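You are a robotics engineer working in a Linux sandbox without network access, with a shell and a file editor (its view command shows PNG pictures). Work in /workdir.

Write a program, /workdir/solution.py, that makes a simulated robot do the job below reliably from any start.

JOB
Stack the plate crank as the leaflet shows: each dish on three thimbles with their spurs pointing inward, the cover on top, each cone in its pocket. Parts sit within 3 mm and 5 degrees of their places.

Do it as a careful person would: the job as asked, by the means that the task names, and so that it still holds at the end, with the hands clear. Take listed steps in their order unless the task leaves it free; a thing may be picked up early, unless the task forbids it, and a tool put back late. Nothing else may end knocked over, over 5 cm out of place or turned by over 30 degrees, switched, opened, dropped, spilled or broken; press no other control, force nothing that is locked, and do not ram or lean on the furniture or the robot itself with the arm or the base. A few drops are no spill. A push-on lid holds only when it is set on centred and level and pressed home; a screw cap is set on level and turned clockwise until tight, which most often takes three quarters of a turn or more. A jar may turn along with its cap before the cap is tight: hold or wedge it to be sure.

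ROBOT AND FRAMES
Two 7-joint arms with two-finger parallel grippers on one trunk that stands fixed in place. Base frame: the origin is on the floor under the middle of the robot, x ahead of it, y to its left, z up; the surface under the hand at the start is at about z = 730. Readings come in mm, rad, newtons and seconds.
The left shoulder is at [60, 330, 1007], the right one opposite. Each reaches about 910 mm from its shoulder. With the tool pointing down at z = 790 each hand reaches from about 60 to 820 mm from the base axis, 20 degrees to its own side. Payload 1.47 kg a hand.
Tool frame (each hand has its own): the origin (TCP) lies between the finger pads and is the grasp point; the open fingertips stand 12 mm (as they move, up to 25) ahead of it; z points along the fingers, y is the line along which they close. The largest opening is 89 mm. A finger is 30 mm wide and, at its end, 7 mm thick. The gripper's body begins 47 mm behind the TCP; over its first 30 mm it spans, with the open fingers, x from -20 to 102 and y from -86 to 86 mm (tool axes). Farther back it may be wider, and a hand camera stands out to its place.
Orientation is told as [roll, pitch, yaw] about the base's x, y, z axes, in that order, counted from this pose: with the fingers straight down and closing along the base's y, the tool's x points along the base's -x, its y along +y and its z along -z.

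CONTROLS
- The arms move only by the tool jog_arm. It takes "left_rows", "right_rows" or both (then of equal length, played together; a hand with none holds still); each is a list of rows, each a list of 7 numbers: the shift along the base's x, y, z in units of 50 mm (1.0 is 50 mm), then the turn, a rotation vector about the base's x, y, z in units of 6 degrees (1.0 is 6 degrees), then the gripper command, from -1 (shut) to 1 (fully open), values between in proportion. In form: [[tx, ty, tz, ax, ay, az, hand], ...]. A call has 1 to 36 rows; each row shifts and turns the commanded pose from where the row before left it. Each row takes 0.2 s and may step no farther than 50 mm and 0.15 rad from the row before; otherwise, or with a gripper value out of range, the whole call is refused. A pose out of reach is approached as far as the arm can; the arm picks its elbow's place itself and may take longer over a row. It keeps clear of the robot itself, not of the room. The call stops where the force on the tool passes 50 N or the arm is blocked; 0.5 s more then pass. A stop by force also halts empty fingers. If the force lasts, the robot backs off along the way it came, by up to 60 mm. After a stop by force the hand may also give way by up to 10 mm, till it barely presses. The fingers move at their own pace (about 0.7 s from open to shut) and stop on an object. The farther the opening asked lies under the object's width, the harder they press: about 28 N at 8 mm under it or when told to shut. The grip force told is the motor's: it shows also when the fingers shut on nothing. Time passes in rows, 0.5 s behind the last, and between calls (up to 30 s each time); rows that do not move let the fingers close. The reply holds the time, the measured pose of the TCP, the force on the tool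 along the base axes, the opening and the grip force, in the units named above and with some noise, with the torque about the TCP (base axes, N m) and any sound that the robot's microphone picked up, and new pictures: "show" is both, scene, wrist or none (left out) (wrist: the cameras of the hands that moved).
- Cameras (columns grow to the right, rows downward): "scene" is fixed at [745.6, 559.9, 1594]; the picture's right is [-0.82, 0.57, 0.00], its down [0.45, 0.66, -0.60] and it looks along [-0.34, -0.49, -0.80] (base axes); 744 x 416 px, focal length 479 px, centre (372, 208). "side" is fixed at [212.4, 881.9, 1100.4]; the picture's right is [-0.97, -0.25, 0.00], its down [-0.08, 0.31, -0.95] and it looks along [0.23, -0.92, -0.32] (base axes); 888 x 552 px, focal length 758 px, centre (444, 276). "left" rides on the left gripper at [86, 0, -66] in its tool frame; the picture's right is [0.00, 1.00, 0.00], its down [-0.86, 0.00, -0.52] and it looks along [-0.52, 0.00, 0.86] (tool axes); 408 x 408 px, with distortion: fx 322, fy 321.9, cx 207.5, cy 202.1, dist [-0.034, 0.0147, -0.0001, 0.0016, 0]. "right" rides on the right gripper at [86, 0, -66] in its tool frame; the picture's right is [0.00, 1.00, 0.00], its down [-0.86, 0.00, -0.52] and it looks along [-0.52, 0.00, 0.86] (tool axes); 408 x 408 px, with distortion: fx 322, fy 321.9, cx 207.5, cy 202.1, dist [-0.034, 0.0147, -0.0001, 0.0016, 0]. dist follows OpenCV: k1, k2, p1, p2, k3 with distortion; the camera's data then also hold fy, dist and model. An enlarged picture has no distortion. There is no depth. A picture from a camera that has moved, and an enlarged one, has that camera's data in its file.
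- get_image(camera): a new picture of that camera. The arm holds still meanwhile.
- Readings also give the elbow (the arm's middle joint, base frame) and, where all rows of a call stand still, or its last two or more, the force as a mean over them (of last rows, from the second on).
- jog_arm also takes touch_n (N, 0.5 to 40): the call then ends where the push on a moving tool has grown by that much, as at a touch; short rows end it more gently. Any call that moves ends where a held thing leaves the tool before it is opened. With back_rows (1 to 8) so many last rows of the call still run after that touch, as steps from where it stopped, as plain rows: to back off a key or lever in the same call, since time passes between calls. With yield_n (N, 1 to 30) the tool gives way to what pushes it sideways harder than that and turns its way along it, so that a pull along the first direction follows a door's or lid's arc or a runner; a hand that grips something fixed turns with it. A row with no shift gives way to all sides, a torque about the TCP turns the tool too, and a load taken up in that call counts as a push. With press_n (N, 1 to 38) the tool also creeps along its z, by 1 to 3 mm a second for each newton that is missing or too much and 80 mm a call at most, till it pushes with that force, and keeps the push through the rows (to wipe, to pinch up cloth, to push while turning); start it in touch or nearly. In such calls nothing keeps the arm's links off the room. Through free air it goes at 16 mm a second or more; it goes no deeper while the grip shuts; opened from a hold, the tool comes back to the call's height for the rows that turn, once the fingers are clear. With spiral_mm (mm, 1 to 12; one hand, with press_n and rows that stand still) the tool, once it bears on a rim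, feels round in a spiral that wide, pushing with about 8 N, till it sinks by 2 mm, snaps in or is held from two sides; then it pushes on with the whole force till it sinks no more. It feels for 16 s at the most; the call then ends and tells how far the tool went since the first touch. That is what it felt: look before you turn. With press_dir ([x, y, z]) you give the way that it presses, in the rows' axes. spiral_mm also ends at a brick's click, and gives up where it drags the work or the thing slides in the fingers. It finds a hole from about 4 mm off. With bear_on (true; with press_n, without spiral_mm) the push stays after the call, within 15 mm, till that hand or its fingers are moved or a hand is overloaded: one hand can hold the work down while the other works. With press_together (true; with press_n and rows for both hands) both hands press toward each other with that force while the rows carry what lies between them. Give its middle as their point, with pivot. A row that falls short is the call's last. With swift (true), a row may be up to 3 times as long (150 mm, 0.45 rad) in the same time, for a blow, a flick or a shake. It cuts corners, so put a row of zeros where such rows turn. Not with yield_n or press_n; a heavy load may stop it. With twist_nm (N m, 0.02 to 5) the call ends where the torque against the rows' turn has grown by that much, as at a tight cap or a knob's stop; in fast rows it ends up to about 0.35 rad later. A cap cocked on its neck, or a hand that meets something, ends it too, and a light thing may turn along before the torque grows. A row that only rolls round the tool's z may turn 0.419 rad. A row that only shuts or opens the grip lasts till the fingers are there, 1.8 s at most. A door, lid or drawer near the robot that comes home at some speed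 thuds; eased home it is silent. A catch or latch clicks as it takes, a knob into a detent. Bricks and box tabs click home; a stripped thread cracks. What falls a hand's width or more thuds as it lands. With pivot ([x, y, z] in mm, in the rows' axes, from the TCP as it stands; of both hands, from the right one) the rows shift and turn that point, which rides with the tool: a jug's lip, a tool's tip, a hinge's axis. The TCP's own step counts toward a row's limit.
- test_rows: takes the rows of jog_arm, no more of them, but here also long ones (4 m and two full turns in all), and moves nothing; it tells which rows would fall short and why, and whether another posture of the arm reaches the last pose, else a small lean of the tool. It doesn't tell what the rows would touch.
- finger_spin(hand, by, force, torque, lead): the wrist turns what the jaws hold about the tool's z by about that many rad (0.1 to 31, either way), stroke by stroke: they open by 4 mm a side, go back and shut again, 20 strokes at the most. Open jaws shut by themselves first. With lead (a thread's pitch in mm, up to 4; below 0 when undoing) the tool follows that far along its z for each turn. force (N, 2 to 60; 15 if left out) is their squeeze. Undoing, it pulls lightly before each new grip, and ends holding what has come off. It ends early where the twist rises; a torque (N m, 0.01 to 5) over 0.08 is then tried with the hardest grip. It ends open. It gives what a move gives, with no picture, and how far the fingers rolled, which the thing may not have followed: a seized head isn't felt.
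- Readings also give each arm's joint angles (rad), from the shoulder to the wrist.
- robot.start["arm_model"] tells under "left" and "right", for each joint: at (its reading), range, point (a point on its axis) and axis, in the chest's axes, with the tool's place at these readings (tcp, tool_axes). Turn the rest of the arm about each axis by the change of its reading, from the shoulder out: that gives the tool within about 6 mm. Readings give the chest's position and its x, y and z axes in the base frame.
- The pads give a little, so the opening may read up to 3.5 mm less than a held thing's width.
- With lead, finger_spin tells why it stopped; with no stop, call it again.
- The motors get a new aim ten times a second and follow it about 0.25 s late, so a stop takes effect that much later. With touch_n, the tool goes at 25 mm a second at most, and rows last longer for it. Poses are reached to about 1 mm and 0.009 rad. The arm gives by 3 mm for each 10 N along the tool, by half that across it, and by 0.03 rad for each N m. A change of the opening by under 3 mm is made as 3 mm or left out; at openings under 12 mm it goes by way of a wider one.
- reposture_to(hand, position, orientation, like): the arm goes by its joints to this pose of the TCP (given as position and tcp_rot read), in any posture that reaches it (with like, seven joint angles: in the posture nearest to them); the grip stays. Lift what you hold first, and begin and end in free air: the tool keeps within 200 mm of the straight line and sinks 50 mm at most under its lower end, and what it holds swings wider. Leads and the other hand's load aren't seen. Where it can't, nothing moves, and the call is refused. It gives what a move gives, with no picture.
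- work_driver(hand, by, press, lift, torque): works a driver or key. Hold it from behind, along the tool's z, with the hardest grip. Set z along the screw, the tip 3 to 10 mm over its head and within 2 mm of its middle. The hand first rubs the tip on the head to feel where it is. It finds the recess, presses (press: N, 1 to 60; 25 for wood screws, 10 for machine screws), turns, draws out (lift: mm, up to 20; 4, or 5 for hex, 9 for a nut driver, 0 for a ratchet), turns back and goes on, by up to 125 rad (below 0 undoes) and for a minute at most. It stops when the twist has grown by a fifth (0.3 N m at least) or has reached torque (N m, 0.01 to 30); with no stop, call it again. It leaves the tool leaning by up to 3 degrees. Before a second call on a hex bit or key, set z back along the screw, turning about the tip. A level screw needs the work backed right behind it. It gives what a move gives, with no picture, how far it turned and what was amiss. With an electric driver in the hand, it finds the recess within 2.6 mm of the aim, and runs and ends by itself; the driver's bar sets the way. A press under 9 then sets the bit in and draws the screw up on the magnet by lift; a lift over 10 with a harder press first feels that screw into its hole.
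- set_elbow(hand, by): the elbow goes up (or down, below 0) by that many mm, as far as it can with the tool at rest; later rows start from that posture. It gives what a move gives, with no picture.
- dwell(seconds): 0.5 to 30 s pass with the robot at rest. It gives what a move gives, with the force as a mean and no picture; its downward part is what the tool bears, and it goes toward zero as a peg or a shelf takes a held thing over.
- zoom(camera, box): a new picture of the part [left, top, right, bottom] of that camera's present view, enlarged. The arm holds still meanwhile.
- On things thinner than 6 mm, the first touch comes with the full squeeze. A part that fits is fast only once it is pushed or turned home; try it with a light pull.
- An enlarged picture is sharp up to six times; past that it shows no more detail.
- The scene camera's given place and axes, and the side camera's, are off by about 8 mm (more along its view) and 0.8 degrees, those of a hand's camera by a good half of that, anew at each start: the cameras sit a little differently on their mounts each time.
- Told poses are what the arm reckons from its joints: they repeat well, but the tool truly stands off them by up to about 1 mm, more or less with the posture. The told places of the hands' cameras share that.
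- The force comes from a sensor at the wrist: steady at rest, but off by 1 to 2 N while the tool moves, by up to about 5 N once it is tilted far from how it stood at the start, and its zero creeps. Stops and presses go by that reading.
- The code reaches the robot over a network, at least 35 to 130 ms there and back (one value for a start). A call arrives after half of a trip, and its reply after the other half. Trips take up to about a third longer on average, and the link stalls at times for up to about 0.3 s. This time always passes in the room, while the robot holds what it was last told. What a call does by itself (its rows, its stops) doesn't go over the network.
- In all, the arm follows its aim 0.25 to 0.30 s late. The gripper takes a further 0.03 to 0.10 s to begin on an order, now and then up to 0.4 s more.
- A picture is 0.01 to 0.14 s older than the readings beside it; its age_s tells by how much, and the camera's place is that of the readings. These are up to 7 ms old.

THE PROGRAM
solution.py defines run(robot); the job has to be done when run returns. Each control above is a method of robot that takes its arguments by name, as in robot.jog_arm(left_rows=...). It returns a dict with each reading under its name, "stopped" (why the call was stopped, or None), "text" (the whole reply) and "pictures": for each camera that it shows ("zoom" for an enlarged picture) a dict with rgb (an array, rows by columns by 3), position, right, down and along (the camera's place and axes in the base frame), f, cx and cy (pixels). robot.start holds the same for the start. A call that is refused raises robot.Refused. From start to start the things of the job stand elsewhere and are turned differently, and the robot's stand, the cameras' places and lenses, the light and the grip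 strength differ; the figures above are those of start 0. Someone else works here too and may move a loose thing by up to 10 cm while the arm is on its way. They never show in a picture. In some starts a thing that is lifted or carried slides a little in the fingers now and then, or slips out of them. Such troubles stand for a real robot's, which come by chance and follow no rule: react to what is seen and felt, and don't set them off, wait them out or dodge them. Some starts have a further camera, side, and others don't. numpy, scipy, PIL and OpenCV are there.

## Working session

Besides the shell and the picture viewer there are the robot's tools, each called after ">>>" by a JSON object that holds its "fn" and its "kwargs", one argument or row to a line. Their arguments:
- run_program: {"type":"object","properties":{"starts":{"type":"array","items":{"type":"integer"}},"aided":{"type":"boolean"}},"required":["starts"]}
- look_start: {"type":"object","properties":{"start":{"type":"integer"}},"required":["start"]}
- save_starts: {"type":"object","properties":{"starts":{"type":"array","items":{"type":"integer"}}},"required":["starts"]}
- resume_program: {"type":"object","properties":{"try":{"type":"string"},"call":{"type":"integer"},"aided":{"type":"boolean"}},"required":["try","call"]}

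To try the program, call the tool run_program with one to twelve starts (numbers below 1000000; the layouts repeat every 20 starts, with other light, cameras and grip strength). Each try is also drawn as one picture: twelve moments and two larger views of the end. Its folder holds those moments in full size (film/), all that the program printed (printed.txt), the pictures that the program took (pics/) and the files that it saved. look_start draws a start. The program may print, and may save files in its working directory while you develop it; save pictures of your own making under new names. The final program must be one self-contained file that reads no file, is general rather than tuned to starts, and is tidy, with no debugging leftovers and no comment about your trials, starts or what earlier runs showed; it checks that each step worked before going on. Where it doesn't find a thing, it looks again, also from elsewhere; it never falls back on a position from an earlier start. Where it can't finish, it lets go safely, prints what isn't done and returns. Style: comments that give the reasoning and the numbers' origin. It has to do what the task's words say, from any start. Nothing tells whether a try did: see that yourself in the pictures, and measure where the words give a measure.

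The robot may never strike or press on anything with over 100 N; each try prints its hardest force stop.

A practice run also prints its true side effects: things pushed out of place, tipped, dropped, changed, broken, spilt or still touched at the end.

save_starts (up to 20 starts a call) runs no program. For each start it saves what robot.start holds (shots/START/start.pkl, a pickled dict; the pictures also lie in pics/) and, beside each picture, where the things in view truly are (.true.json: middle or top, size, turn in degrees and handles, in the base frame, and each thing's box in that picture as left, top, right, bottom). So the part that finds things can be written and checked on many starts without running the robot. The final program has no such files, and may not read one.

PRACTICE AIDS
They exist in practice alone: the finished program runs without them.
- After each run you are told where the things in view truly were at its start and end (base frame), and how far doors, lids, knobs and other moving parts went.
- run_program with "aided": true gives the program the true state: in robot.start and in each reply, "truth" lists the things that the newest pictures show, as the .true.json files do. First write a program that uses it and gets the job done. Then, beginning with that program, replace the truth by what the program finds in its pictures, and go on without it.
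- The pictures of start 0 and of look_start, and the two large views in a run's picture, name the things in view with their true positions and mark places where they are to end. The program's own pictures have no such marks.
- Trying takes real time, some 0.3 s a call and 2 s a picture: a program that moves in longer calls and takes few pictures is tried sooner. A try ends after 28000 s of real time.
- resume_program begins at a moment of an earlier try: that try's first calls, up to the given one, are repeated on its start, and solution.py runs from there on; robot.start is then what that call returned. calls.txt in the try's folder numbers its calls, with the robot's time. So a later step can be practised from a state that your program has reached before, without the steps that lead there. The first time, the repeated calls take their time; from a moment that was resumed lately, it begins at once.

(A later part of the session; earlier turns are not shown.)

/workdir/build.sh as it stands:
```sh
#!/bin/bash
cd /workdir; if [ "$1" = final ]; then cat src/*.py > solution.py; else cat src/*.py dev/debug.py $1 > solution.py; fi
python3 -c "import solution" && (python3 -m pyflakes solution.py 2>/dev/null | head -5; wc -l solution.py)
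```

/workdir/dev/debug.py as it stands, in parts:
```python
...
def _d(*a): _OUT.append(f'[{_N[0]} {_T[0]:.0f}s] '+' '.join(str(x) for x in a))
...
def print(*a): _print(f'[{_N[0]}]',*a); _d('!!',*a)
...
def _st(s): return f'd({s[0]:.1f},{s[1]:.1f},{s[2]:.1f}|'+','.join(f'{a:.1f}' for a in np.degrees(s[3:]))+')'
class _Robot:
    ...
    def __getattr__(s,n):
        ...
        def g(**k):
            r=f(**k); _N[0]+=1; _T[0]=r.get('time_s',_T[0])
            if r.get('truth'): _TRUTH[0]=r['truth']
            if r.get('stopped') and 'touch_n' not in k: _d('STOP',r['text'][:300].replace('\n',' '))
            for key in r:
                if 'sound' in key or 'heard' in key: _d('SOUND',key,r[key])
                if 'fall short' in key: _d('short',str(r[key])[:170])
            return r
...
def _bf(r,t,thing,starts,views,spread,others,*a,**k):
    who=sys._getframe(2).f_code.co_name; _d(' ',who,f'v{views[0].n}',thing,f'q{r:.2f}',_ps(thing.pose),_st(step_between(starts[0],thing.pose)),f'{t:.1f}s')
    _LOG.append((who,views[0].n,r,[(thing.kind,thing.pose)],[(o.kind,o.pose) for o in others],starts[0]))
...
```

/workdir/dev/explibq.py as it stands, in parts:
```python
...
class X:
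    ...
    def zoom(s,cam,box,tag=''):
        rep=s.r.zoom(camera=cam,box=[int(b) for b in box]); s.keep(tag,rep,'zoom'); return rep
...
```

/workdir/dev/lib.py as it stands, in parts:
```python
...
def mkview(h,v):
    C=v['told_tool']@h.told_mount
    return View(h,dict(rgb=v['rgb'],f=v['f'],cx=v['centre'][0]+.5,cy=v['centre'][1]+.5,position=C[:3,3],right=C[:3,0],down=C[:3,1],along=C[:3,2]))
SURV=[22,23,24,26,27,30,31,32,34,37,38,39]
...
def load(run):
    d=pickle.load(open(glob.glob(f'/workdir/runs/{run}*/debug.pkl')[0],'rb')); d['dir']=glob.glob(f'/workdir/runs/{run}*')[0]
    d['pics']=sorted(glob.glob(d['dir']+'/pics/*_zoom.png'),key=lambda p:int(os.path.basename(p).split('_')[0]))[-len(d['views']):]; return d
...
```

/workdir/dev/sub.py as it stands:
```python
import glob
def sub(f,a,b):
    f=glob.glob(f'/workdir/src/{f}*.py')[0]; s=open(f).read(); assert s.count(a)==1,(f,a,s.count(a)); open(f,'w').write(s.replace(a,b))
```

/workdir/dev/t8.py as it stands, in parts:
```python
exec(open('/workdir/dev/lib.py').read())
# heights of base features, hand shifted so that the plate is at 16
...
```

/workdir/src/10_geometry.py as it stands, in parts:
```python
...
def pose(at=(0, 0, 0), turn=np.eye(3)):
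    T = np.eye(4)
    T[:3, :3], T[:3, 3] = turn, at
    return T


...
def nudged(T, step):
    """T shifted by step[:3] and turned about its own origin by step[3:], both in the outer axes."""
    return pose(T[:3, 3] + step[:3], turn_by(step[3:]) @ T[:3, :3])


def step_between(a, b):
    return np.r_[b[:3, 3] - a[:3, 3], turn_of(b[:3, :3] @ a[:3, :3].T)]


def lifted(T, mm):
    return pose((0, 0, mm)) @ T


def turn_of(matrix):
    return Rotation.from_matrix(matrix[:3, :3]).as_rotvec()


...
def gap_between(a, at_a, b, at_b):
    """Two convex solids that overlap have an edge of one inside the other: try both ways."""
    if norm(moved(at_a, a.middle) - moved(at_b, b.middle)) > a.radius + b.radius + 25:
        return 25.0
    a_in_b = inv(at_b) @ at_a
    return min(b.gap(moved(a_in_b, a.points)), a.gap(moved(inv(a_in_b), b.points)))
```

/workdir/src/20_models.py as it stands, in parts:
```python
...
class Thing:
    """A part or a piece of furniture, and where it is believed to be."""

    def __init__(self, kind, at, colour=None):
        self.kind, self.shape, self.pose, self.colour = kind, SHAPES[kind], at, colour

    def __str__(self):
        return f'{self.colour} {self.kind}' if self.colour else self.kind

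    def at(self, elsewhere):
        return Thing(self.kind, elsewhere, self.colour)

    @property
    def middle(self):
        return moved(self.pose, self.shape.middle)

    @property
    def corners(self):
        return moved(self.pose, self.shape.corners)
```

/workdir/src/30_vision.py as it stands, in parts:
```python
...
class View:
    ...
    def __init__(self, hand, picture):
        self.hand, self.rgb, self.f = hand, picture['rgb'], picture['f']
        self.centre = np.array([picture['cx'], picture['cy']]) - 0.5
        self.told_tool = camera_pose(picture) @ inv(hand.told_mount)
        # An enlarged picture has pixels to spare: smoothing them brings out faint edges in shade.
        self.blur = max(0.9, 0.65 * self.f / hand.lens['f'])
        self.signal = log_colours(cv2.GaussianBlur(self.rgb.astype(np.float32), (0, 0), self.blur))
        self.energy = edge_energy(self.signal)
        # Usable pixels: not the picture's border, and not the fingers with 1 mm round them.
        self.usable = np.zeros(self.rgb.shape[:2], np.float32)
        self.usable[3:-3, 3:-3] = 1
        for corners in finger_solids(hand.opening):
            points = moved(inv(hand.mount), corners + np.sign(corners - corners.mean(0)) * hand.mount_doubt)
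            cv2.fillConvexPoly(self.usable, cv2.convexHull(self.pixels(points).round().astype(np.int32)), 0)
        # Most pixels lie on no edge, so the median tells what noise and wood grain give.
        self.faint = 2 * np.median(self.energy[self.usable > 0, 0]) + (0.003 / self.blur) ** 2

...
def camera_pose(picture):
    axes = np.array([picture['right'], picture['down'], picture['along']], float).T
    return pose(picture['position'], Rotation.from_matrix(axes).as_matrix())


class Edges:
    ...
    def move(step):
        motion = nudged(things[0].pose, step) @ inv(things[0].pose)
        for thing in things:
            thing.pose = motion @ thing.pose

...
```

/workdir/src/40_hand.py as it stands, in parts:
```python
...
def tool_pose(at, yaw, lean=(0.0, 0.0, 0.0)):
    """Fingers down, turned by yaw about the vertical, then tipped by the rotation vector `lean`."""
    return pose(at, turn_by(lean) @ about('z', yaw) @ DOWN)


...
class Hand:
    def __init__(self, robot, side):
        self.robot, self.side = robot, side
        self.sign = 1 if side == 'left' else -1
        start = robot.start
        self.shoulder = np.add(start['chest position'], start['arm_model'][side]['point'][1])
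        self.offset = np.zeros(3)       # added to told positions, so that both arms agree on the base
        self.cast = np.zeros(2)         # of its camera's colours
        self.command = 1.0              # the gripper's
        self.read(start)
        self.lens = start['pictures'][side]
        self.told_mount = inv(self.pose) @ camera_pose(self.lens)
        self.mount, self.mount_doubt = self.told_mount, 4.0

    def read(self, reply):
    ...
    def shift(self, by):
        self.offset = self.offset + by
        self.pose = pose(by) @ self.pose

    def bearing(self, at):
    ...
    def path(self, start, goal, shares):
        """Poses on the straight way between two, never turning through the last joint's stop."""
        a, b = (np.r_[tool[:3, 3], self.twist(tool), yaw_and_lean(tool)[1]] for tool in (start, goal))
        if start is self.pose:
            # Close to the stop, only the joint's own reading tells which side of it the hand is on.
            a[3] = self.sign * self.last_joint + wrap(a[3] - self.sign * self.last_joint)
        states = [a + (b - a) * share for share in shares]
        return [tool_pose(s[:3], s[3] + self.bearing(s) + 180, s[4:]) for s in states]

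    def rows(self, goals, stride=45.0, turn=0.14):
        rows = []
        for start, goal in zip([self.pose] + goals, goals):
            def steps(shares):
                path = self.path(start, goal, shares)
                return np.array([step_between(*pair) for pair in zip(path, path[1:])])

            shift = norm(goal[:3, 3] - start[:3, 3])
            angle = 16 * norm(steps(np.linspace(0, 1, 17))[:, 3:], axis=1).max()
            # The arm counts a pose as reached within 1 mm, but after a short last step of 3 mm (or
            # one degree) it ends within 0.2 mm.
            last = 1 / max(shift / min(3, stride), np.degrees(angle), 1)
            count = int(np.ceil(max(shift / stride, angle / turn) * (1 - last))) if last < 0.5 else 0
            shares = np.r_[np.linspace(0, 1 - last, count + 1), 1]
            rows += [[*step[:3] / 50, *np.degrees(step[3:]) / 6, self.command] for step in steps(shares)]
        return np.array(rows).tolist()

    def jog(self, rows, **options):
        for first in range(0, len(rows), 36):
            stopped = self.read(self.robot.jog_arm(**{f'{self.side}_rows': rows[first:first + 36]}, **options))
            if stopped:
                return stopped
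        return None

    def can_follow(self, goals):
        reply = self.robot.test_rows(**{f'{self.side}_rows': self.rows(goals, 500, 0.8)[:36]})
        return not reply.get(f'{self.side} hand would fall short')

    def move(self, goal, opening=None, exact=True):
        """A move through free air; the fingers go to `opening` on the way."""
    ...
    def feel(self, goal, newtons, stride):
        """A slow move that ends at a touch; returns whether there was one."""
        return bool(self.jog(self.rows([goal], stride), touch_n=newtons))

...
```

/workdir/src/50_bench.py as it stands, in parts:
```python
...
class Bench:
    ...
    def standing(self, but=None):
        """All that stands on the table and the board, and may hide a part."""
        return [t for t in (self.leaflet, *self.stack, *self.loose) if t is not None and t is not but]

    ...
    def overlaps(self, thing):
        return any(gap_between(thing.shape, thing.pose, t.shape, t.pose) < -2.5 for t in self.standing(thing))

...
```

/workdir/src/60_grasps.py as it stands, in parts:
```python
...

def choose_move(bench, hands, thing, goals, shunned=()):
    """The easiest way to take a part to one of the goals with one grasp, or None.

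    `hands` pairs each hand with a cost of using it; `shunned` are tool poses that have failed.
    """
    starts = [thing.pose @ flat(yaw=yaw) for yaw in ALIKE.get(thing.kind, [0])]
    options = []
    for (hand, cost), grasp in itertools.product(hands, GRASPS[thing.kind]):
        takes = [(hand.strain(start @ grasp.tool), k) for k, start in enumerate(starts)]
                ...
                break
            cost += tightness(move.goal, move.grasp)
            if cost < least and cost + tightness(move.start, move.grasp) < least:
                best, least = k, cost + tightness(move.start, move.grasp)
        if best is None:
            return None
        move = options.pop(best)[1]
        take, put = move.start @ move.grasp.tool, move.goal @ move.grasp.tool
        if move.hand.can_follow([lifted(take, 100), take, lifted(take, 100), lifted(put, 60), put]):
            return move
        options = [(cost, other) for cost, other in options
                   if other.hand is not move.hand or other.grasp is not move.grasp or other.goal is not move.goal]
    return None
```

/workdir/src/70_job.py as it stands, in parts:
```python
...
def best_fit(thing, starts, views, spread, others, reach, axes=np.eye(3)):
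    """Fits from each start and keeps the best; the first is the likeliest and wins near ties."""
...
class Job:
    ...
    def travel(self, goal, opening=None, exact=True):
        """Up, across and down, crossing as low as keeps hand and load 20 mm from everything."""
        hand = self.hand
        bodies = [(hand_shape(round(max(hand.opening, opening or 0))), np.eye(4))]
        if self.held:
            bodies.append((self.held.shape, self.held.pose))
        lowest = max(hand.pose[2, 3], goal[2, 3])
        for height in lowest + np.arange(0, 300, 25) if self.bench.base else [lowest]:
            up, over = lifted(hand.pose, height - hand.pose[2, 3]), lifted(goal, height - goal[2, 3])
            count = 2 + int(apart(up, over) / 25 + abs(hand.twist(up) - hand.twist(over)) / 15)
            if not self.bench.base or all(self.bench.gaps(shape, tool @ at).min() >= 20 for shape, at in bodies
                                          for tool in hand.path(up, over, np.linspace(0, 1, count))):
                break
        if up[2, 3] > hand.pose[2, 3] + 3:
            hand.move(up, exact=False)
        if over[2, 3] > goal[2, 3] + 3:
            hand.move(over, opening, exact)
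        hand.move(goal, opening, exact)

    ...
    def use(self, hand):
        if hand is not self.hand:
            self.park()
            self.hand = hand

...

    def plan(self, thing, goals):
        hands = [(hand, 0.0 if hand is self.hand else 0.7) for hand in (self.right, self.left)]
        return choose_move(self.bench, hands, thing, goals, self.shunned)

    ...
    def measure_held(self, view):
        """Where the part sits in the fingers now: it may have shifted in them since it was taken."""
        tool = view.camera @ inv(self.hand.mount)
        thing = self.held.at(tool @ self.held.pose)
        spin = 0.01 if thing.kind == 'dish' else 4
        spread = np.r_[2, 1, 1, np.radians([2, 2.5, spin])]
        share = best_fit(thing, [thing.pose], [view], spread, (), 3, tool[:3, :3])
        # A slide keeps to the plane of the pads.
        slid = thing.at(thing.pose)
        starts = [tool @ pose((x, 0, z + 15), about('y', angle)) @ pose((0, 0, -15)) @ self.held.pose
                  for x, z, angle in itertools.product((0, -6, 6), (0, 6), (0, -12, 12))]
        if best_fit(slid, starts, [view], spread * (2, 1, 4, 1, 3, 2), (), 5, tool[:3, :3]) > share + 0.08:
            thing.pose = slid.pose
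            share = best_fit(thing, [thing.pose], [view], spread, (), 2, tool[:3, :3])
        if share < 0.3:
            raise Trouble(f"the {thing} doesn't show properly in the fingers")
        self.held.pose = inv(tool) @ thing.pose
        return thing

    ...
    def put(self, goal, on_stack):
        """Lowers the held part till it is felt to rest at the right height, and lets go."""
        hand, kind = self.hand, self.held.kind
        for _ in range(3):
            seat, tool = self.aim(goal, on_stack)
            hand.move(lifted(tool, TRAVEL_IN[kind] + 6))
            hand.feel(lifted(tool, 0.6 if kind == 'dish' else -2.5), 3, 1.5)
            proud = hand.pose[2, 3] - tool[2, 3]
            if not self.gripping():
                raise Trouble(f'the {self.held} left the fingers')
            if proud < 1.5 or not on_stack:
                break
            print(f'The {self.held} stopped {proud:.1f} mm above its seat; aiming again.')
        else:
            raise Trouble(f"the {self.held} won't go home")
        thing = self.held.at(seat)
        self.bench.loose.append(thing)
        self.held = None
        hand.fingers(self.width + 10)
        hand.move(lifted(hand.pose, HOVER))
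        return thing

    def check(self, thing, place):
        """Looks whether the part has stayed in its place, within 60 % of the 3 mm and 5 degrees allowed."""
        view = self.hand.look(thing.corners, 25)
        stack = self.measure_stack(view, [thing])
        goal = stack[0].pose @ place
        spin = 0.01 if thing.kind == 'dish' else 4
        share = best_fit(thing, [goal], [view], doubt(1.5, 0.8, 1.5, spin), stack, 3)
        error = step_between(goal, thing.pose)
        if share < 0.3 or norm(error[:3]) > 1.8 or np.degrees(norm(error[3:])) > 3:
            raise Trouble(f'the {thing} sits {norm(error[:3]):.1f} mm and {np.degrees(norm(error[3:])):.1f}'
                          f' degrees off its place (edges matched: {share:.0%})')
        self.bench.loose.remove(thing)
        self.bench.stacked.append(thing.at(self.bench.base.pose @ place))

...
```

View /workdir/pics/a.png

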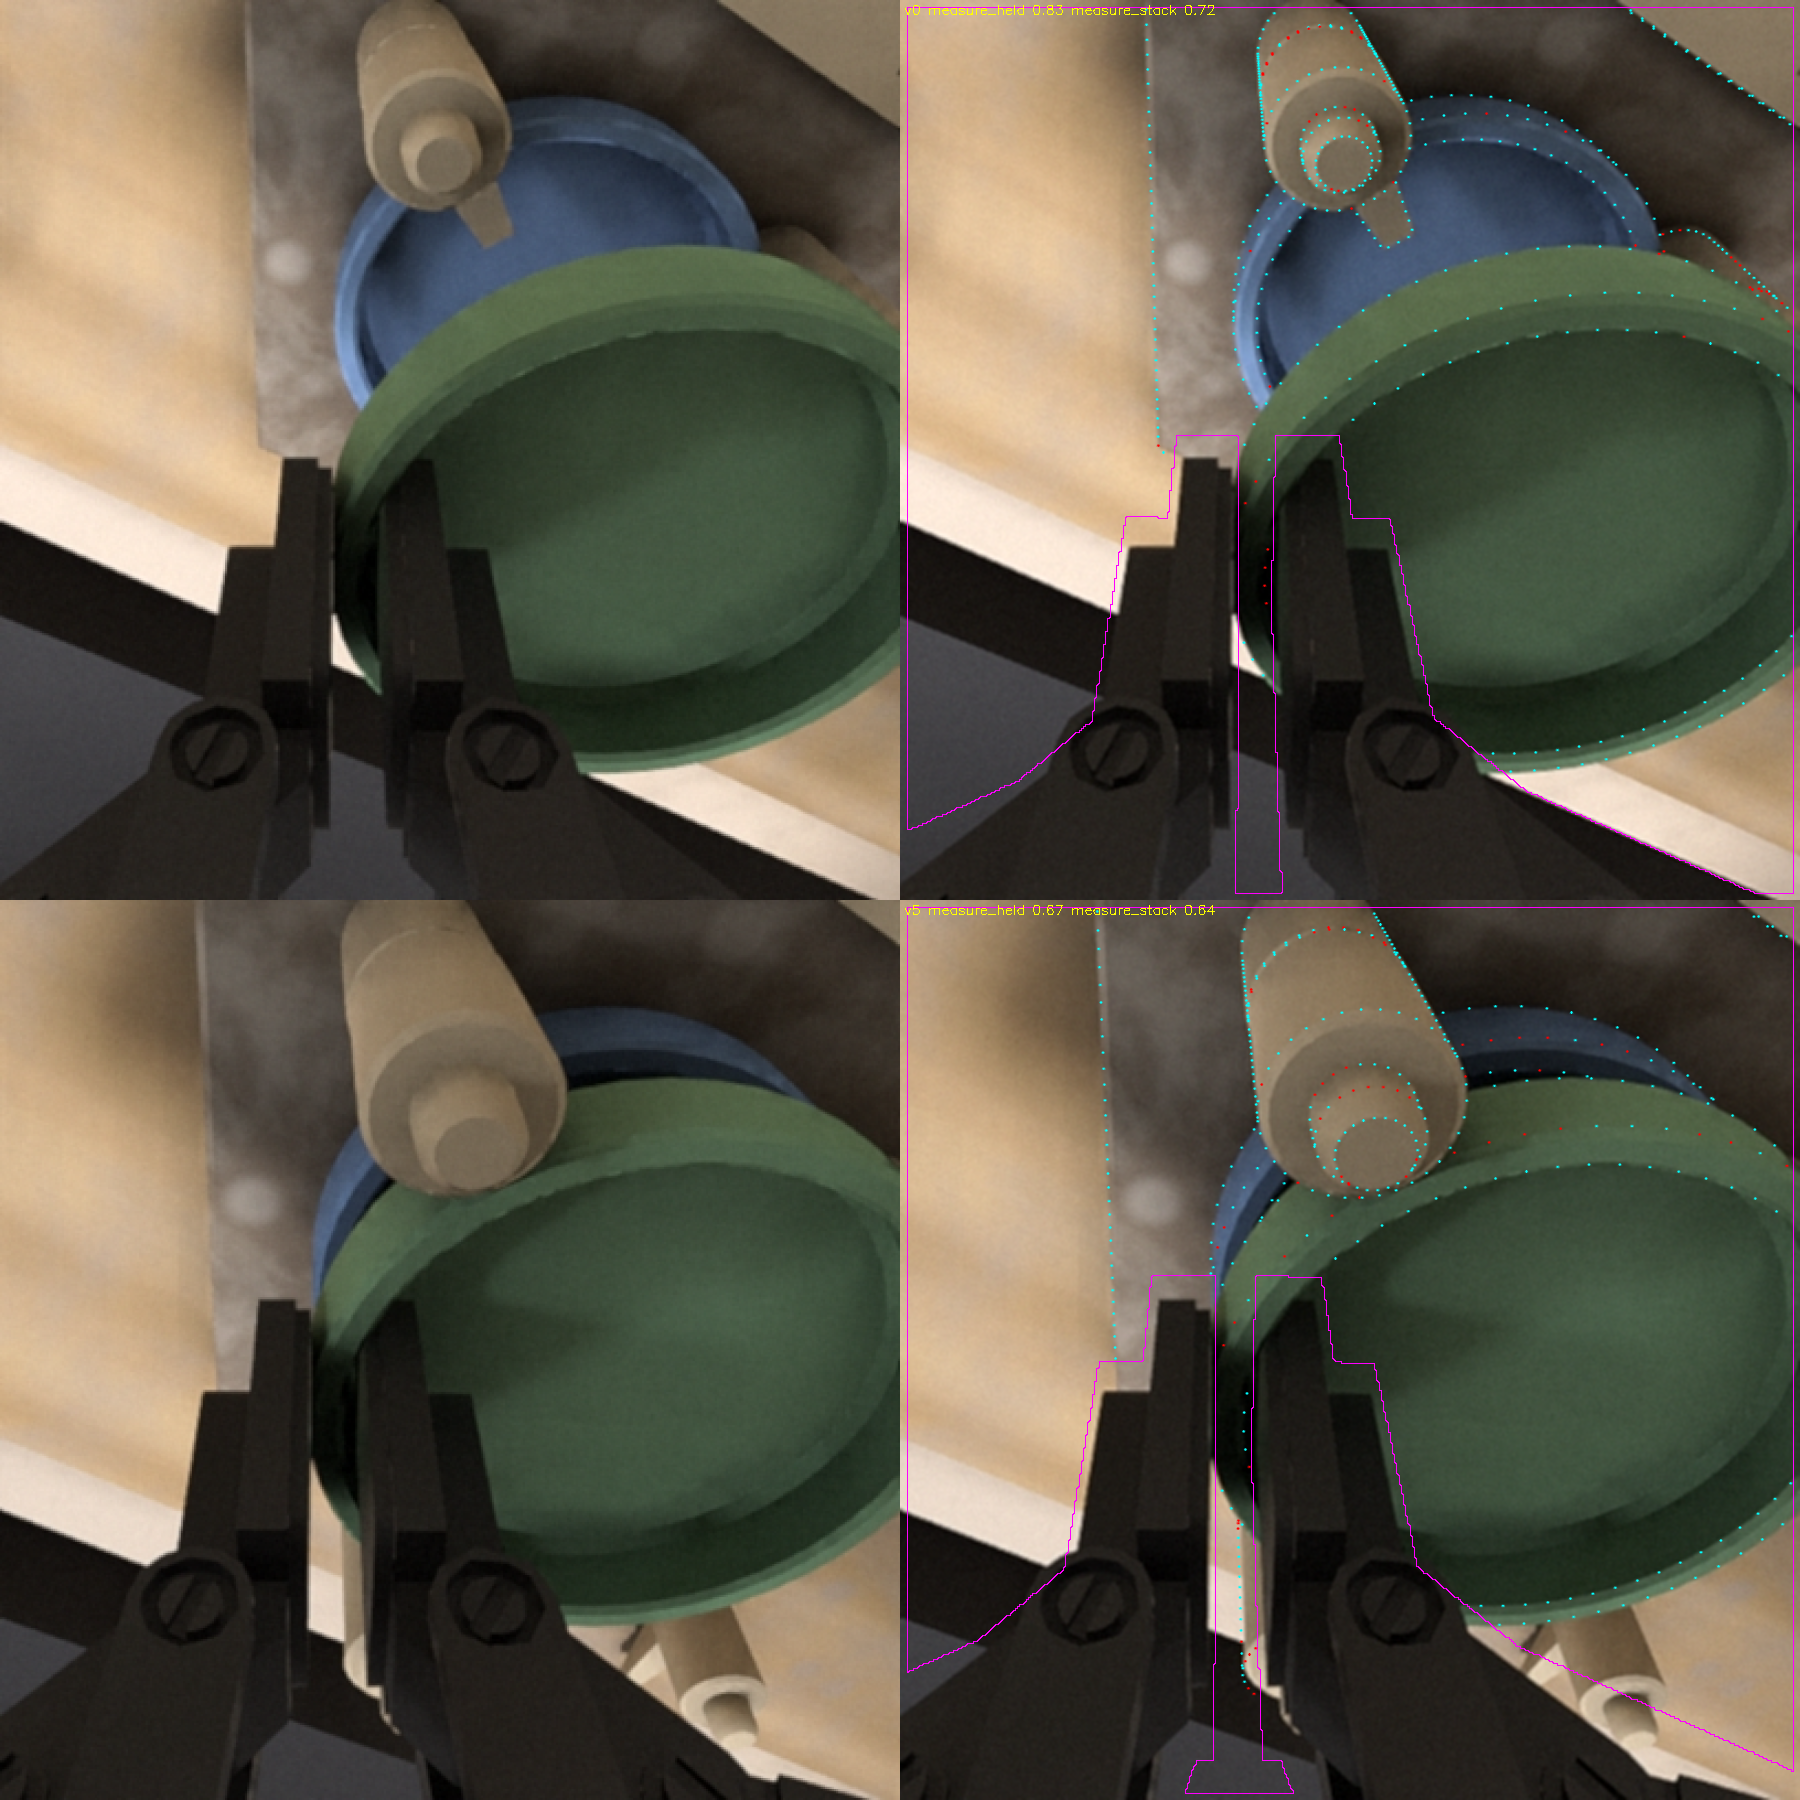

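```bash
cd /workdir && python3 - <<'EOF'
exec(open('/workdir/dev/lib.py').read())
np.set_printoptions(suppress=True,precision=4)
d=load('012')
for n in (0,12): print(d['views'][n]['side'],d['views'][n]['told_mount'])
for s in range(0,8):
    st=pickle.load(open(f'/workdir/shots/{s}/start.pkl','rb'))
    class R: start=st
    for side in ('left','right'):
        h=Hand(R,side); print(s,side,h.told_mount[:3,3],np.degrees(turn_of(h.told_mount)))
print(open(d['pics'][44].replace('.png','.json')).read())
EOF
cat > /tmp/b.py <<'EOF'
GRIP=dict(right=1,left=1)
def body(j):
  for h in (j.right,j.left):
    j.use(h)
    for k,(x,y,yaw) in enumerate([(400,150,180),(400,150,120),(500,250,240),(300,300,180)]):
        h.move(tool_pose((x,y*h.sign,1000),yaw),exact=False)
        for _ in range(2):
            r=h.robot.zoom(camera=h.side,box=[0,0,408,408]); m=inv(pose(-h.offset)@h.pose)@camera_pose(r['pictures']['zoom'])
            _d('REL',h.side,m[:3,3].round(2),np.degrees(turn_of(m)).round(2),[k for k in r if k.startswith(h.side)][:1])
            h.jog([[0.]*6+[1]])
EOF
python3 dev/mkres.py 012 62 /tmp/b.py
```

```text
right [[  0.0018  -0.8545  -0.5195  84.7278]
 [  1.       0.001    0.0018   0.2723]
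 [ -0.001   -0.5195   0.8545 -63.8313]
 [  0.       0.       0.       1.    ]]
left [[ -0.0003  -0.8555  -0.5178  86.6016]
 [  1.      -0.0002  -0.0002  -0.7268]
 [  0.0001  -0.5178   0.8555 -67.6   ]
 [  0.       0.       0.       1.    ]]
0 left [ 85.8  -0.6 -67.2] [-24.4281 -24.4437  87.6082]
0 right [ 86.6998   0.1734 -66.6   ] [-24.4206 -24.452   87.7196]
1 left [ 86.6016  -0.7268 -67.6   ] [-24.4306 -24.4464  87.5855]
1 right [ 84.7278   0.2723 -63.8313] [-24.5879 -24.4561  87.4667]
2 left [ 87.1   0.8 -67.8] [-24.5319 -24.4083  87.5693]
2 right [ 86.      -0.7332 -66.5987] [-24.5253 -24.3888  87.5581]
3 left [ 85.9   0.2 -67.7] [-24.4573 -24.3537  87.4734]
3 right [ 86.6681  -0.1935 -66.474 ] [-24.3621 -24.3426  87.52  ]
4 left [ 86.3  -0.7 -67.2] [-24.4776 -24.3739  87.475 ]
4 right [ 86.6002  -0.0268 -66.5   ] [-24.452  -24.3354  87.5817]
5 left [ 86.8313  -0.0347 -67.3479] [-24.4005 -24.3534  87.6311]
5 right [ 85.9   0.  -66.8] [-24.3963 -24.4051  87.5833]
6 left [ 87.0994  -0.6254 -67.4616] [-24.386  -24.3778  87.6512]
6 right [ 85.8   0.  -66.7] [-24.41   -24.292   87.6152]
7 left [ 87.1   0.  -68. ] [-24.4981 -24.3083  87.5403]
7 right [ 85.8   0.1 -66.5] [-24.491  -24.3586  87.5248]
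{"position": [375.8, 288.5, 882.2], "right": [1.0, 0.0006, 0.0014], "down": [-0.0002, -0.8583, 0.5133], "along": [0.0014, -0.5133, -0.8583], "f": 559.4, "cx": 55.4, "cy": 209.4, "age_s": 0.034}
```

>>> {"fn": "resume_program", "kwargs": {
  "try": "012_start1",
  "call": 1,
  "aided": true
}}

```text
start 1: the program ran to its end; ended at 46 s after 42 calls; force stops 0; side effects: none; picture: runs/016_start1/film.png
truly, at the start (base frame, mm): crank base middle [375.0, 40.0, 754.0], turned 93.0 degrees; kiln thimble middle [245.0, -158.0, 761.0], turned 16.0 degrees; kiln thimble middle [383.0, -91.0, 761.0], turned -19.0 degrees; kiln thimble middle [266.0, -88.0, 761.0], turned 95.0 degrees; glazed dish middle [267.0, 408.0, 750.0], turned 108.0 degrees; kiln thimble middle [297.0, -219.0, 761.0], turned 39.0 degrees; kiln thimble middle [355.0, -224.0, 761.0], turned 143.0 degrees; kiln thimble middle [458.0, -222.0, 761.0], turned 43.0 degrees; glazed dish middle [415.0, 205.0, 750.0], turned -90.0 degrees; kiln thimble middle [277.0, -293.0, 761.0], turned 117.0 degrees; kiln thimble middle [366.0, -317.0, 761.0], turned 118.0 degrees; kiln thimble middle [475.0, -372.0, 761.0], turned 77.0 degrees; glazed dish middle [290.0, 205.0, 750.0], turned -90.0 degrees; kiln thimble middle [567.0, -304.0, 761.0], turned 158.0 degrees; kiln thimble middle [280.0, -383.0, 761.0], turned 134.0 degrees; kiln thimble middle [557.0, -389.0, 761.0], turned 78.0 degrees
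truly, at the end (base frame, mm): crank base middle [375.0, 40.0, 754.0], turned 93.0 degrees; kiln thimble middle [245.0, -158.0, 761.0], turned 16.0 degrees; kiln thimble middle [383.0, -91.0, 761.0], turned -19.0 degrees; kiln thimble middle [266.0, -88.0, 761.0], turned 95.0 degrees; glazed dish middle [267.0, 408.0, 750.0], turned 108.0 degrees; kiln thimble middle [297.0, -219.0, 761.0], turned 39.0 degrees; kiln thimble middle [355.0, -224.0, 761.0], turned 143.0 degrees; kiln thimble middle [458.0, -222.0, 761.0], turned 43.0 degrees; glazed dish middle [415.0, 205.0, 750.0], turned -90.0 degrees; kiln thimble middle [277.0, -293.0, 761.0], turned 117.0 degrees; kiln thimble middle [366.0, -317.0, 761.0], turned 118.0 degrees; kiln thimble middle [475.0, -372.0, 761.0], turned 77.0 degrees; glazed dish middle [290.0, 205.0, 750.0], turned -90.0 degrees; kiln thimble middle [567.0, -304.0, 761.0], turned 158.0 degrees; kiln thimble middle [280.0, -383.0, 761.0], turned 134.0 degrees; kiln thimble middle [557.0, -389.0, 761.0], turned 78.0 degrees
```

```bash
cd /workdir && grep 'REL' runs/016_start1/debug.txt | cut -c1-200
```

```text
[2 11s] REL right [ 84.98  -0.34 -63.83] [-24.31 -24.36  87.56] []
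[4 12s] REL right [ 85.08  -0.44 -63.73] [-24.33 -24.34  87.53] []
[7 15s] REL right [ 84.76  -0.63 -64.06] [-24.38 -24.46  87.46] []
[9 16s] REL right [ 84.68  -0.54 -64.33] [-24.3  -24.38  87.53] []
[12 21s] REL right [ 85.12  -0.11 -63.67] [-24.47 -24.25  87.6 ] []
[14 21s] REL right [ 85.26  -0.12 -63.67] [-24.41 -24.33  87.53] []
[17 25s] REL right [ 85.15  -0.27 -63.91] [-24.3  -24.33  87.48] []
[19 26s] REL right [ 85.15  -0.13 -63.71] [-24.3  -24.37  87.61] []
[23 31s] REL left [ 86.41   0.63 -67.48] [-24.37 -24.32  87.5 ] []
[25 31s] REL left [ 86.24   0.73 -67.67] [-24.34 -24.24  87.53] []
[28 35s] REL left [ 86.89   0.61 -67.47] [-24.27 -24.35  87.59] []
[30 35s] REL left [ 86.89   0.61 -67.47] [-24.28 -24.35  87.56] []
[33 40s] REL left [ 86.09   0.37 -67.7 ] [-24.52 -24.3   87.57] []
[35 41s] REL left [ 85.98   0.33 -67.69] [-24.44 -24.29  87.55] []
[38 44s] REL left [ 86.37   0.85 -67.56] [-24.4  -24.36  87.55] []
[40 45s] REL left [ 86.23   0.93 -67.73] [-24.33 -24.3   87.56] []
```

```bash
cd /workdir && cat > /tmp/b.py <<'EOF'
GRIP=dict(right=1,left=1)
def body(j):
  for h in (j.right,):
    j.use(h)
    G=tool_pose((430,-30,900),200); h.move(G,exact=False)
    def go(tag,zs,**k):
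        nonlocal G
        zs=[z if np.ndim(z) else (0,0,z) for z in zs]
        h.jog([[*(np.array(z)/50),0,0,0,1] for z in zs],**k); G=pose(np.sum(zs,0))@G
        _d('REL',tag,(step_between(G,h.pose)*[1,1,1,57.3,57.3,57.3]).round(2))
    for k in range(3): go('still',[0])
    for k in range(4): go('dn',[-42,-3]); go('up',[42,3])
    for k in range(3): go('dn feel',[-1.5]*10,touch_n=3); go('up',[12,3])
    for k in range(3): go('dn slow',[-1.5]*10); go('up',[12,3,0,0])
    for k in range(6): go('x.3',[(.3,0,0)])
    for k in range(6): go('z-2',[-2])
    for k in range(6): go('z-2 in 4',[-.5]*4)
EOF
python3 dev/mkres.py 012 62 /tmp/b.py
```

```text
(no output)
```

>>> {"fn": "resume_program", "kwargs": {
  "try": "012_start1",
  "call": 1,
  "aided": true
}}

```text
start 1: the program ran to its end; ended at 60 s after 43 calls; force stops 0; side effects: none; picture: runs/017_start1/film.png
truly, at the start (base frame, mm): crank base middle [375.0, 40.0, 754.0], turned 93.0 degrees; kiln thimble middle [245.0, -158.0, 761.0], turned 16.0 degrees; kiln thimble middle [383.0, -91.0, 761.0], turned -19.0 degrees; kiln thimble middle [266.0, -88.0, 761.0], turned 95.0 degrees; glazed dish middle [267.0, 408.0, 750.0], turned 108.0 degrees; kiln thimble middle [297.0, -219.0, 761.0], turned 39.0 degrees; kiln thimble middle [355.0, -224.0, 761.0], turned 143.0 degrees; kiln thimble middle [458.0, -222.0, 761.0], turned 43.0 degrees; glazed dish middle [415.0, 205.0, 750.0], turned -90.0 degrees; kiln thimble middle [277.0, -293.0, 761.0], turned 117.0 degrees; kiln thimble middle [366.0, -317.0, 761.0], turned 118.0 degrees; kiln thimble middle [475.0, -372.0, 761.0], turned 77.0 degrees; glazed dish middle [290.0, 205.0, 750.0], turned -90.0 degrees; kiln thimble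 middle [567.0, -304.0, 761.0], turned 158.0 degrees; kiln thimble middle [280.0, -383.0, 761.0], turned 134.0 degrees; kiln thimble middle [557.0, -389.0, 761.0], turned 78.0 degrees
truly, at the end (base frame, mm): crank base middle [375.0, 40.0, 754.0], turned 93.0 degrees; kiln thimble middle [245.0, -158.0, 761.0], turned 16.0 degrees; kiln thimble middle [383.0, -91.0, 761.0], turned -19.0 degrees; kiln thimble middle [266.0, -88.0, 761.0], turned 95.0 degrees; glazed dish middle [267.0, 408.0, 750.0], turned 108.0 degrees; kiln thimble middle [297.0, -219.0, 761.0], turned 39.0 degrees; kiln thimble middle [355.0, -224.0, 761.0], turned 143.0 degrees; kiln thimble middle [458.0, -222.0, 761.0], turned 43.0 degrees; glazed dish middle [415.0, 205.0, 750.0], turned -90.0 degrees; kiln thimble middle [277.0, -293.0, 761.0], turned 117.0 degrees; kiln thimble middle [366.0, -317.0, 761.0], turned 118.0 degrees; kiln thimble middle [475.0, -372.0, 761.0], turned 77.0 degrees; glazed dish middle [290.0, 205.0, 750.0], turned -90.0 degrees; kiln thimble middle [567.0, -304.0, 761.0], turned 158.0 degrees; kiln thimble middle [280.0, -383.0, 761.0], turned 134.0 degrees; kiln thimble middle [557.0, -389.0, 761.0], turned 78.0 degrees
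```

```bash
cd /workdir && grep 'REL' runs/017_start1/debug.txt | cut -c1-200
```

```text
[2 11s] REL still [ 0.1  -0.6   1.5  -0.19  0.18 -0.2 ]
[3 12s] REL still [ 0.   -0.6   1.4  -0.19  0.18 -0.2 ]
[4 13s] REL still [ 0.   -0.6   1.4  -0.19  0.18 -0.2 ]
[5 14s] REL dn [-0.4  -0.3   1.4  -0.19  0.18 -0.2 ]
[6 15s] REL up [ 0.   -0.8   1.3  -0.19  0.18 -0.2 ]
[7 16s] REL dn [ 0.6  -0.9   0.7  -0.19  0.18 -0.2 ]
[8 16s] REL up [-0.4  -0.7   0.9  -0.19  0.18 -0.2 ]
[9 18s] REL dn [-0.3  -0.1   1.1  -0.19  0.18 -0.2 ]
[10 18s] REL up [-0.2  -0.6   1.4  -0.15  0.07 -0.2 ]
[11 19s] REL dn [-0.1  -0.4   1.4  -0.19  0.18 -0.2 ]
[12 20s] REL up [ 0.4  -0.7   1.1  -0.19  0.18 -0.2 ]
[13 23s] REL dn feel [ 0.1  -0.3   1.3  -0.19  0.18 -0.2 ]
[14 24s] REL up [ 0.2  -0.5   1.7  -0.19  0.18 -0.2 ]
[15 26s] REL dn feel [ 0.1  -0.5   1.1  -0.19  0.18 -0.2 ]
[16 28s] REL up [ 0.2  -0.7   1.2  -0.19  0.18 -0.2 ]
[17 30s] REL dn feel [ 0.1  -0.5   0.5  -0.19  0.18 -0.2 ]
[18 31s] REL up [ 0.3  -0.5   1.5  -0.19  0.18 -0.2 ]
[19 34s] REL dn slow [ 0.4  -0.6   1.   -0.19  0.18 -0.2 ]
[20 35s] REL up [-0.5  -0.4   1.4  -0.19  0.18 -0.2 ]
[21 38s] REL dn slow [ 0.   -0.2   0.7  -0.19  0.18 -0.2 ]
[22 39s] REL up [ 0.2  -0.3   1.   -0.19  0.18 -0.2 ]
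[23 41s] REL dn slow [ 0.2  -0.3   0.2  -0.19  0.18 -0.2 ]
[24 43s] REL up [ 0.   -0.5   1.1  -0.19  0.18 -0.2 ]
[25 44s] REL x.3 [-0.3  -0.6   0.9  -0.19  0.18 -0.2 ]
[26 44s] REL x.3 [ 0.3  -0.4   1.1  -0.19  0.18 -0.2 ]
[27 45s] REL x.3 [-0.1  -0.4   1.   -0.19  0.18 -0.2 ]
[28 46s] REL x.3 [-0.4  -0.4   1.1  -0.19  0.18 -0.2 ]
[29 47s] REL x.3 [-0.7  -0.4   1.   -0.19  0.18 -0.2 ]
[30 47s] REL x.3 [ 0.2  -0.3   1.   -0.19  0.18 -0.2 ]
[31 48s] REL z-2 [ 0.1  -0.3   0.9  -0.19  0.18 -0.2 ]
[32 49s] REL z-2 [ 0.3  -0.4   0.7  -0.19  0.18 -0.2 ]
[33 50s] REL z-2 [-0.2  -0.3   0.4  -0.19  0.18 -0.2 ]
[34 50s] REL z-2 [-0.1  -0.4   0.4  -0.19  0.18 -0.2 ]
[35 51s] REL z-2 [-0.2  -0.5   0.2  -0.19  0.18 -0.2 ]
[36 52s] REL z-2 [-0.   -0.6   1.3  -0.19  0.18 -0.2 ]
[37 53s] REL z-2 in 4 [-0.3  -0.6   1.2  -0.19  0.18 -0.2 ]
[38 55s] REL z-2 in 4 [-0.1  -0.6   1.   -0.19  0.18 -0.2 ]
[39 56s] REL z-2 in 4 [-0.3  -0.7   1.2  -0.19  0.18 -0.2 ]
[40 57s] REL z-2 in 4 [ 0.1  -0.7   1.3  -0.19  0.18 -0.2 ]
[41 59s] REL z-2 in 4 [-0.1  -0.6   0.9  -0.19  0.18 -0.2 ]
[42 60s] REL z-2 in 4 [-0.1  -0.8   0.9  -0.19  0.18 -0.2 ]
```

```bash
cd /workdir && python3 - <<'EOF'
exec(open('dev/sub.py').read())
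sub('30',"        self.told_tool = camera_pose(picture) @ inv(hand.told_mount)\n","        self.told_tool = pose(-hand.offset) @ hand.pose\n")
sub('30','''    @property
    def camera(self):
        return pose(self.hand.offset) @ self.told_tool @ self.hand.mount
''','''    @property
    def tool(self):
        return pose(self.hand.offset) @ self.told_tool

    @property
    def camera(self):
        return self.tool @ self.hand.mount
''')
sub('40','''        self.read(start)
''','''        self.read(start)
        self.aim = self.pose            # the commanded pose, from which the next rows count
''')
sub('40',"        self.pose = pose(by) @ self.pose\n","        self.pose, self.aim = pose(by) @ self.pose, pose(by) @ self.aim\n")
sub('40',"        if start is self.pose:\n","        if start is self.aim:\n")
sub('40',"zip([self.pose] + goals, goals)","zip([self.aim] + goals, goals)")
sub('40','''            # The arm counts a pose as reached within 1 mm, but after a short last step of 3 mm (or
            # one degree) it ends within 0.2 mm.
''','''            # A short last step, 3 mm or one degree, lets the arm come to rest before the call ends.
''')
sub('40','''        for first in range(0, len(rows), 36):
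            stopped = self.read(self.robot.jog_arm(**{f'{self.side}_rows': rows[first:first + 36]}, **options))
            if stopped:
''','''        for first in range(0, len(rows), 36):
            part = rows[first:first + 36]
            stopped = self.read(self.robot.jog_arm(**{f'{self.side}_rows': part}, **options))
            for row in part:
                self.aim = nudged(self.aim, np.r_[np.multiply(row[:3], 50), np.radians(row[3:6]) * 6])
            # The arm rests up to 1 mm off its aim, anew after each move. Counting from the reading
            # would pass that on to the next move, so the reading only draws the aim toward it.
            miss = step_between(self.aim, self.pose)
            self.aim = nudged(self.aim, miss * (1 if stopped or norm(miss[:3]) > 2 or norm(miss[3:]) > 0.015 else 0.3))
            if stopped:
''')
sub('50','''        return any(gap_between(thing.shape, thing.pose, t.shape, t.pose) < -2.5 for t in self.standing(thing))''',
'''        return any(gap_between(thing.shape, thing.pose, t.shape, t.pose) < -2.5 or norm(t.middle - thing.middle) < 8
                   for t in self.standing(thing))''')
sub('60',"def choose_move(bench, hands, thing, goals, shunned=()):","def choose_move(bench, hands, thing, goals, reaches, shunned):")
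sub('60',"if move.hand.can_follow([lifted(take, 100), take, lifted(take, 100), lifted(put, 60), put]):","if reaches(move.hand, [lifted(take, 100), take, lifted(take, 100), lifted(put, 60), put]):")
sub('70',"        return choose_move(self.bench, hands, thing, goals, self.shunned)","        return choose_move(self.bench, hands, thing, goals, self.reaches, self.shunned)")
sub('70','''    def plan(self, thing, goals):
''','''    def reaches(self, hand, poses):
        self.use(hand)                  # or the other arm might count as being in the way
        return hand.can_follow(poses)

    def plan(self, thing, goals):
''')
sub('70',"        tool = view.camera @ inv(self.hand.mount)\n","        tool = view.tool\n")
sub('70','''        spin = 0.01 if thing.kind == 'dish' else 4
        spread = np.r_[2, 1, 1, np.radians([2, 2.5, spin])]
''','''        spin = {'dish': 0.01, 'cone': 0.6}.get(thing.kind, 4)
        spread = np.r_[1.5, 0.8, 1, np.radians([0.7, 2, spin])]
''')
sub('70',"        if best_fit(slid, starts, [view], spread * (2, 1, 4, 1, 3, 2), (), 5, tool[:3, :3]) > share + 0.08:","        if best_fit(slid, starts, [view], spread * (3, 1, 4, 1, 4, 2), (), 5, tool[:3, :3]) > share + 0.15:")
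sub('70',"hand.path(up, over, np.linspace(0, 1, count))","hand.path(up, over, np.linspace(0, 1, count))")
sub('70','''            hand.feel(lifted(tool, 0.6 if kind == 'dish' else -2.5), 3, 1.5)
            proud = hand.pose[2, 3] - tool[2, 3]
''','''            touched = hand.feel(lifted(tool, 0.2 if kind == 'dish' else -2.5), 3, 1.5)
            if kind == 'cone' and on_stack and 1.5 < hand.pose[2, 3] - tool[2, 3] < 8:
                hand.jog([[0.0] * 6 + [hand.command]] * 3, press_n=4, spiral_mm=2.5, press_dir=[0, 0, -1])
            proud = touched * (hand.pose[2, 3] - tool[2, 3])
''')
sub('70',"norm(error[:3]) > 1.8 or","norm(error[:3]) > 2.1 or")
sub('70',"within 60 % of","within 70 % of")
s=open('dev/debug.py').read()
s=s.replace("            for key in r:","            if 'spiral_mm' in k: _d('SPIRAL',r['text'][r['text'].find('right_elbow'):].replace('\\n',' ')[35:400])\n            for key in r:")
s=s.replace("if r.get('stopped') and 'touch_n' not in k: _d('STOP',r['text'][:300].replace('\\n',' '))","if r.get('stopped') and 'touch_n' not in k and 'spiral_mm' not in k: _d('STOP',r['stopped'])")
s=s.replace("_st(step_between(starts[0],thing.pose)),f'{t:.1f}s')","_st(np.kron(np.eye(2),(a[1] if len(a)>1 else np.eye(3)).T)@step_between(starts[0],thing.pose)),f'n{len(starts)}')")
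open('dev/debug.py','w').write(s)
s=open('dev/lib.py').read()
s=s.replace("    C=v['told_tool']@h.told_mount\n","    C=v['told_tool']@h.told_mount; h.pose=pose(h.offset)@v['told_tool']\n")
open('dev/lib.py','w').write(s)
EOF
./build.sh
```

```text
1419 solution.py
```

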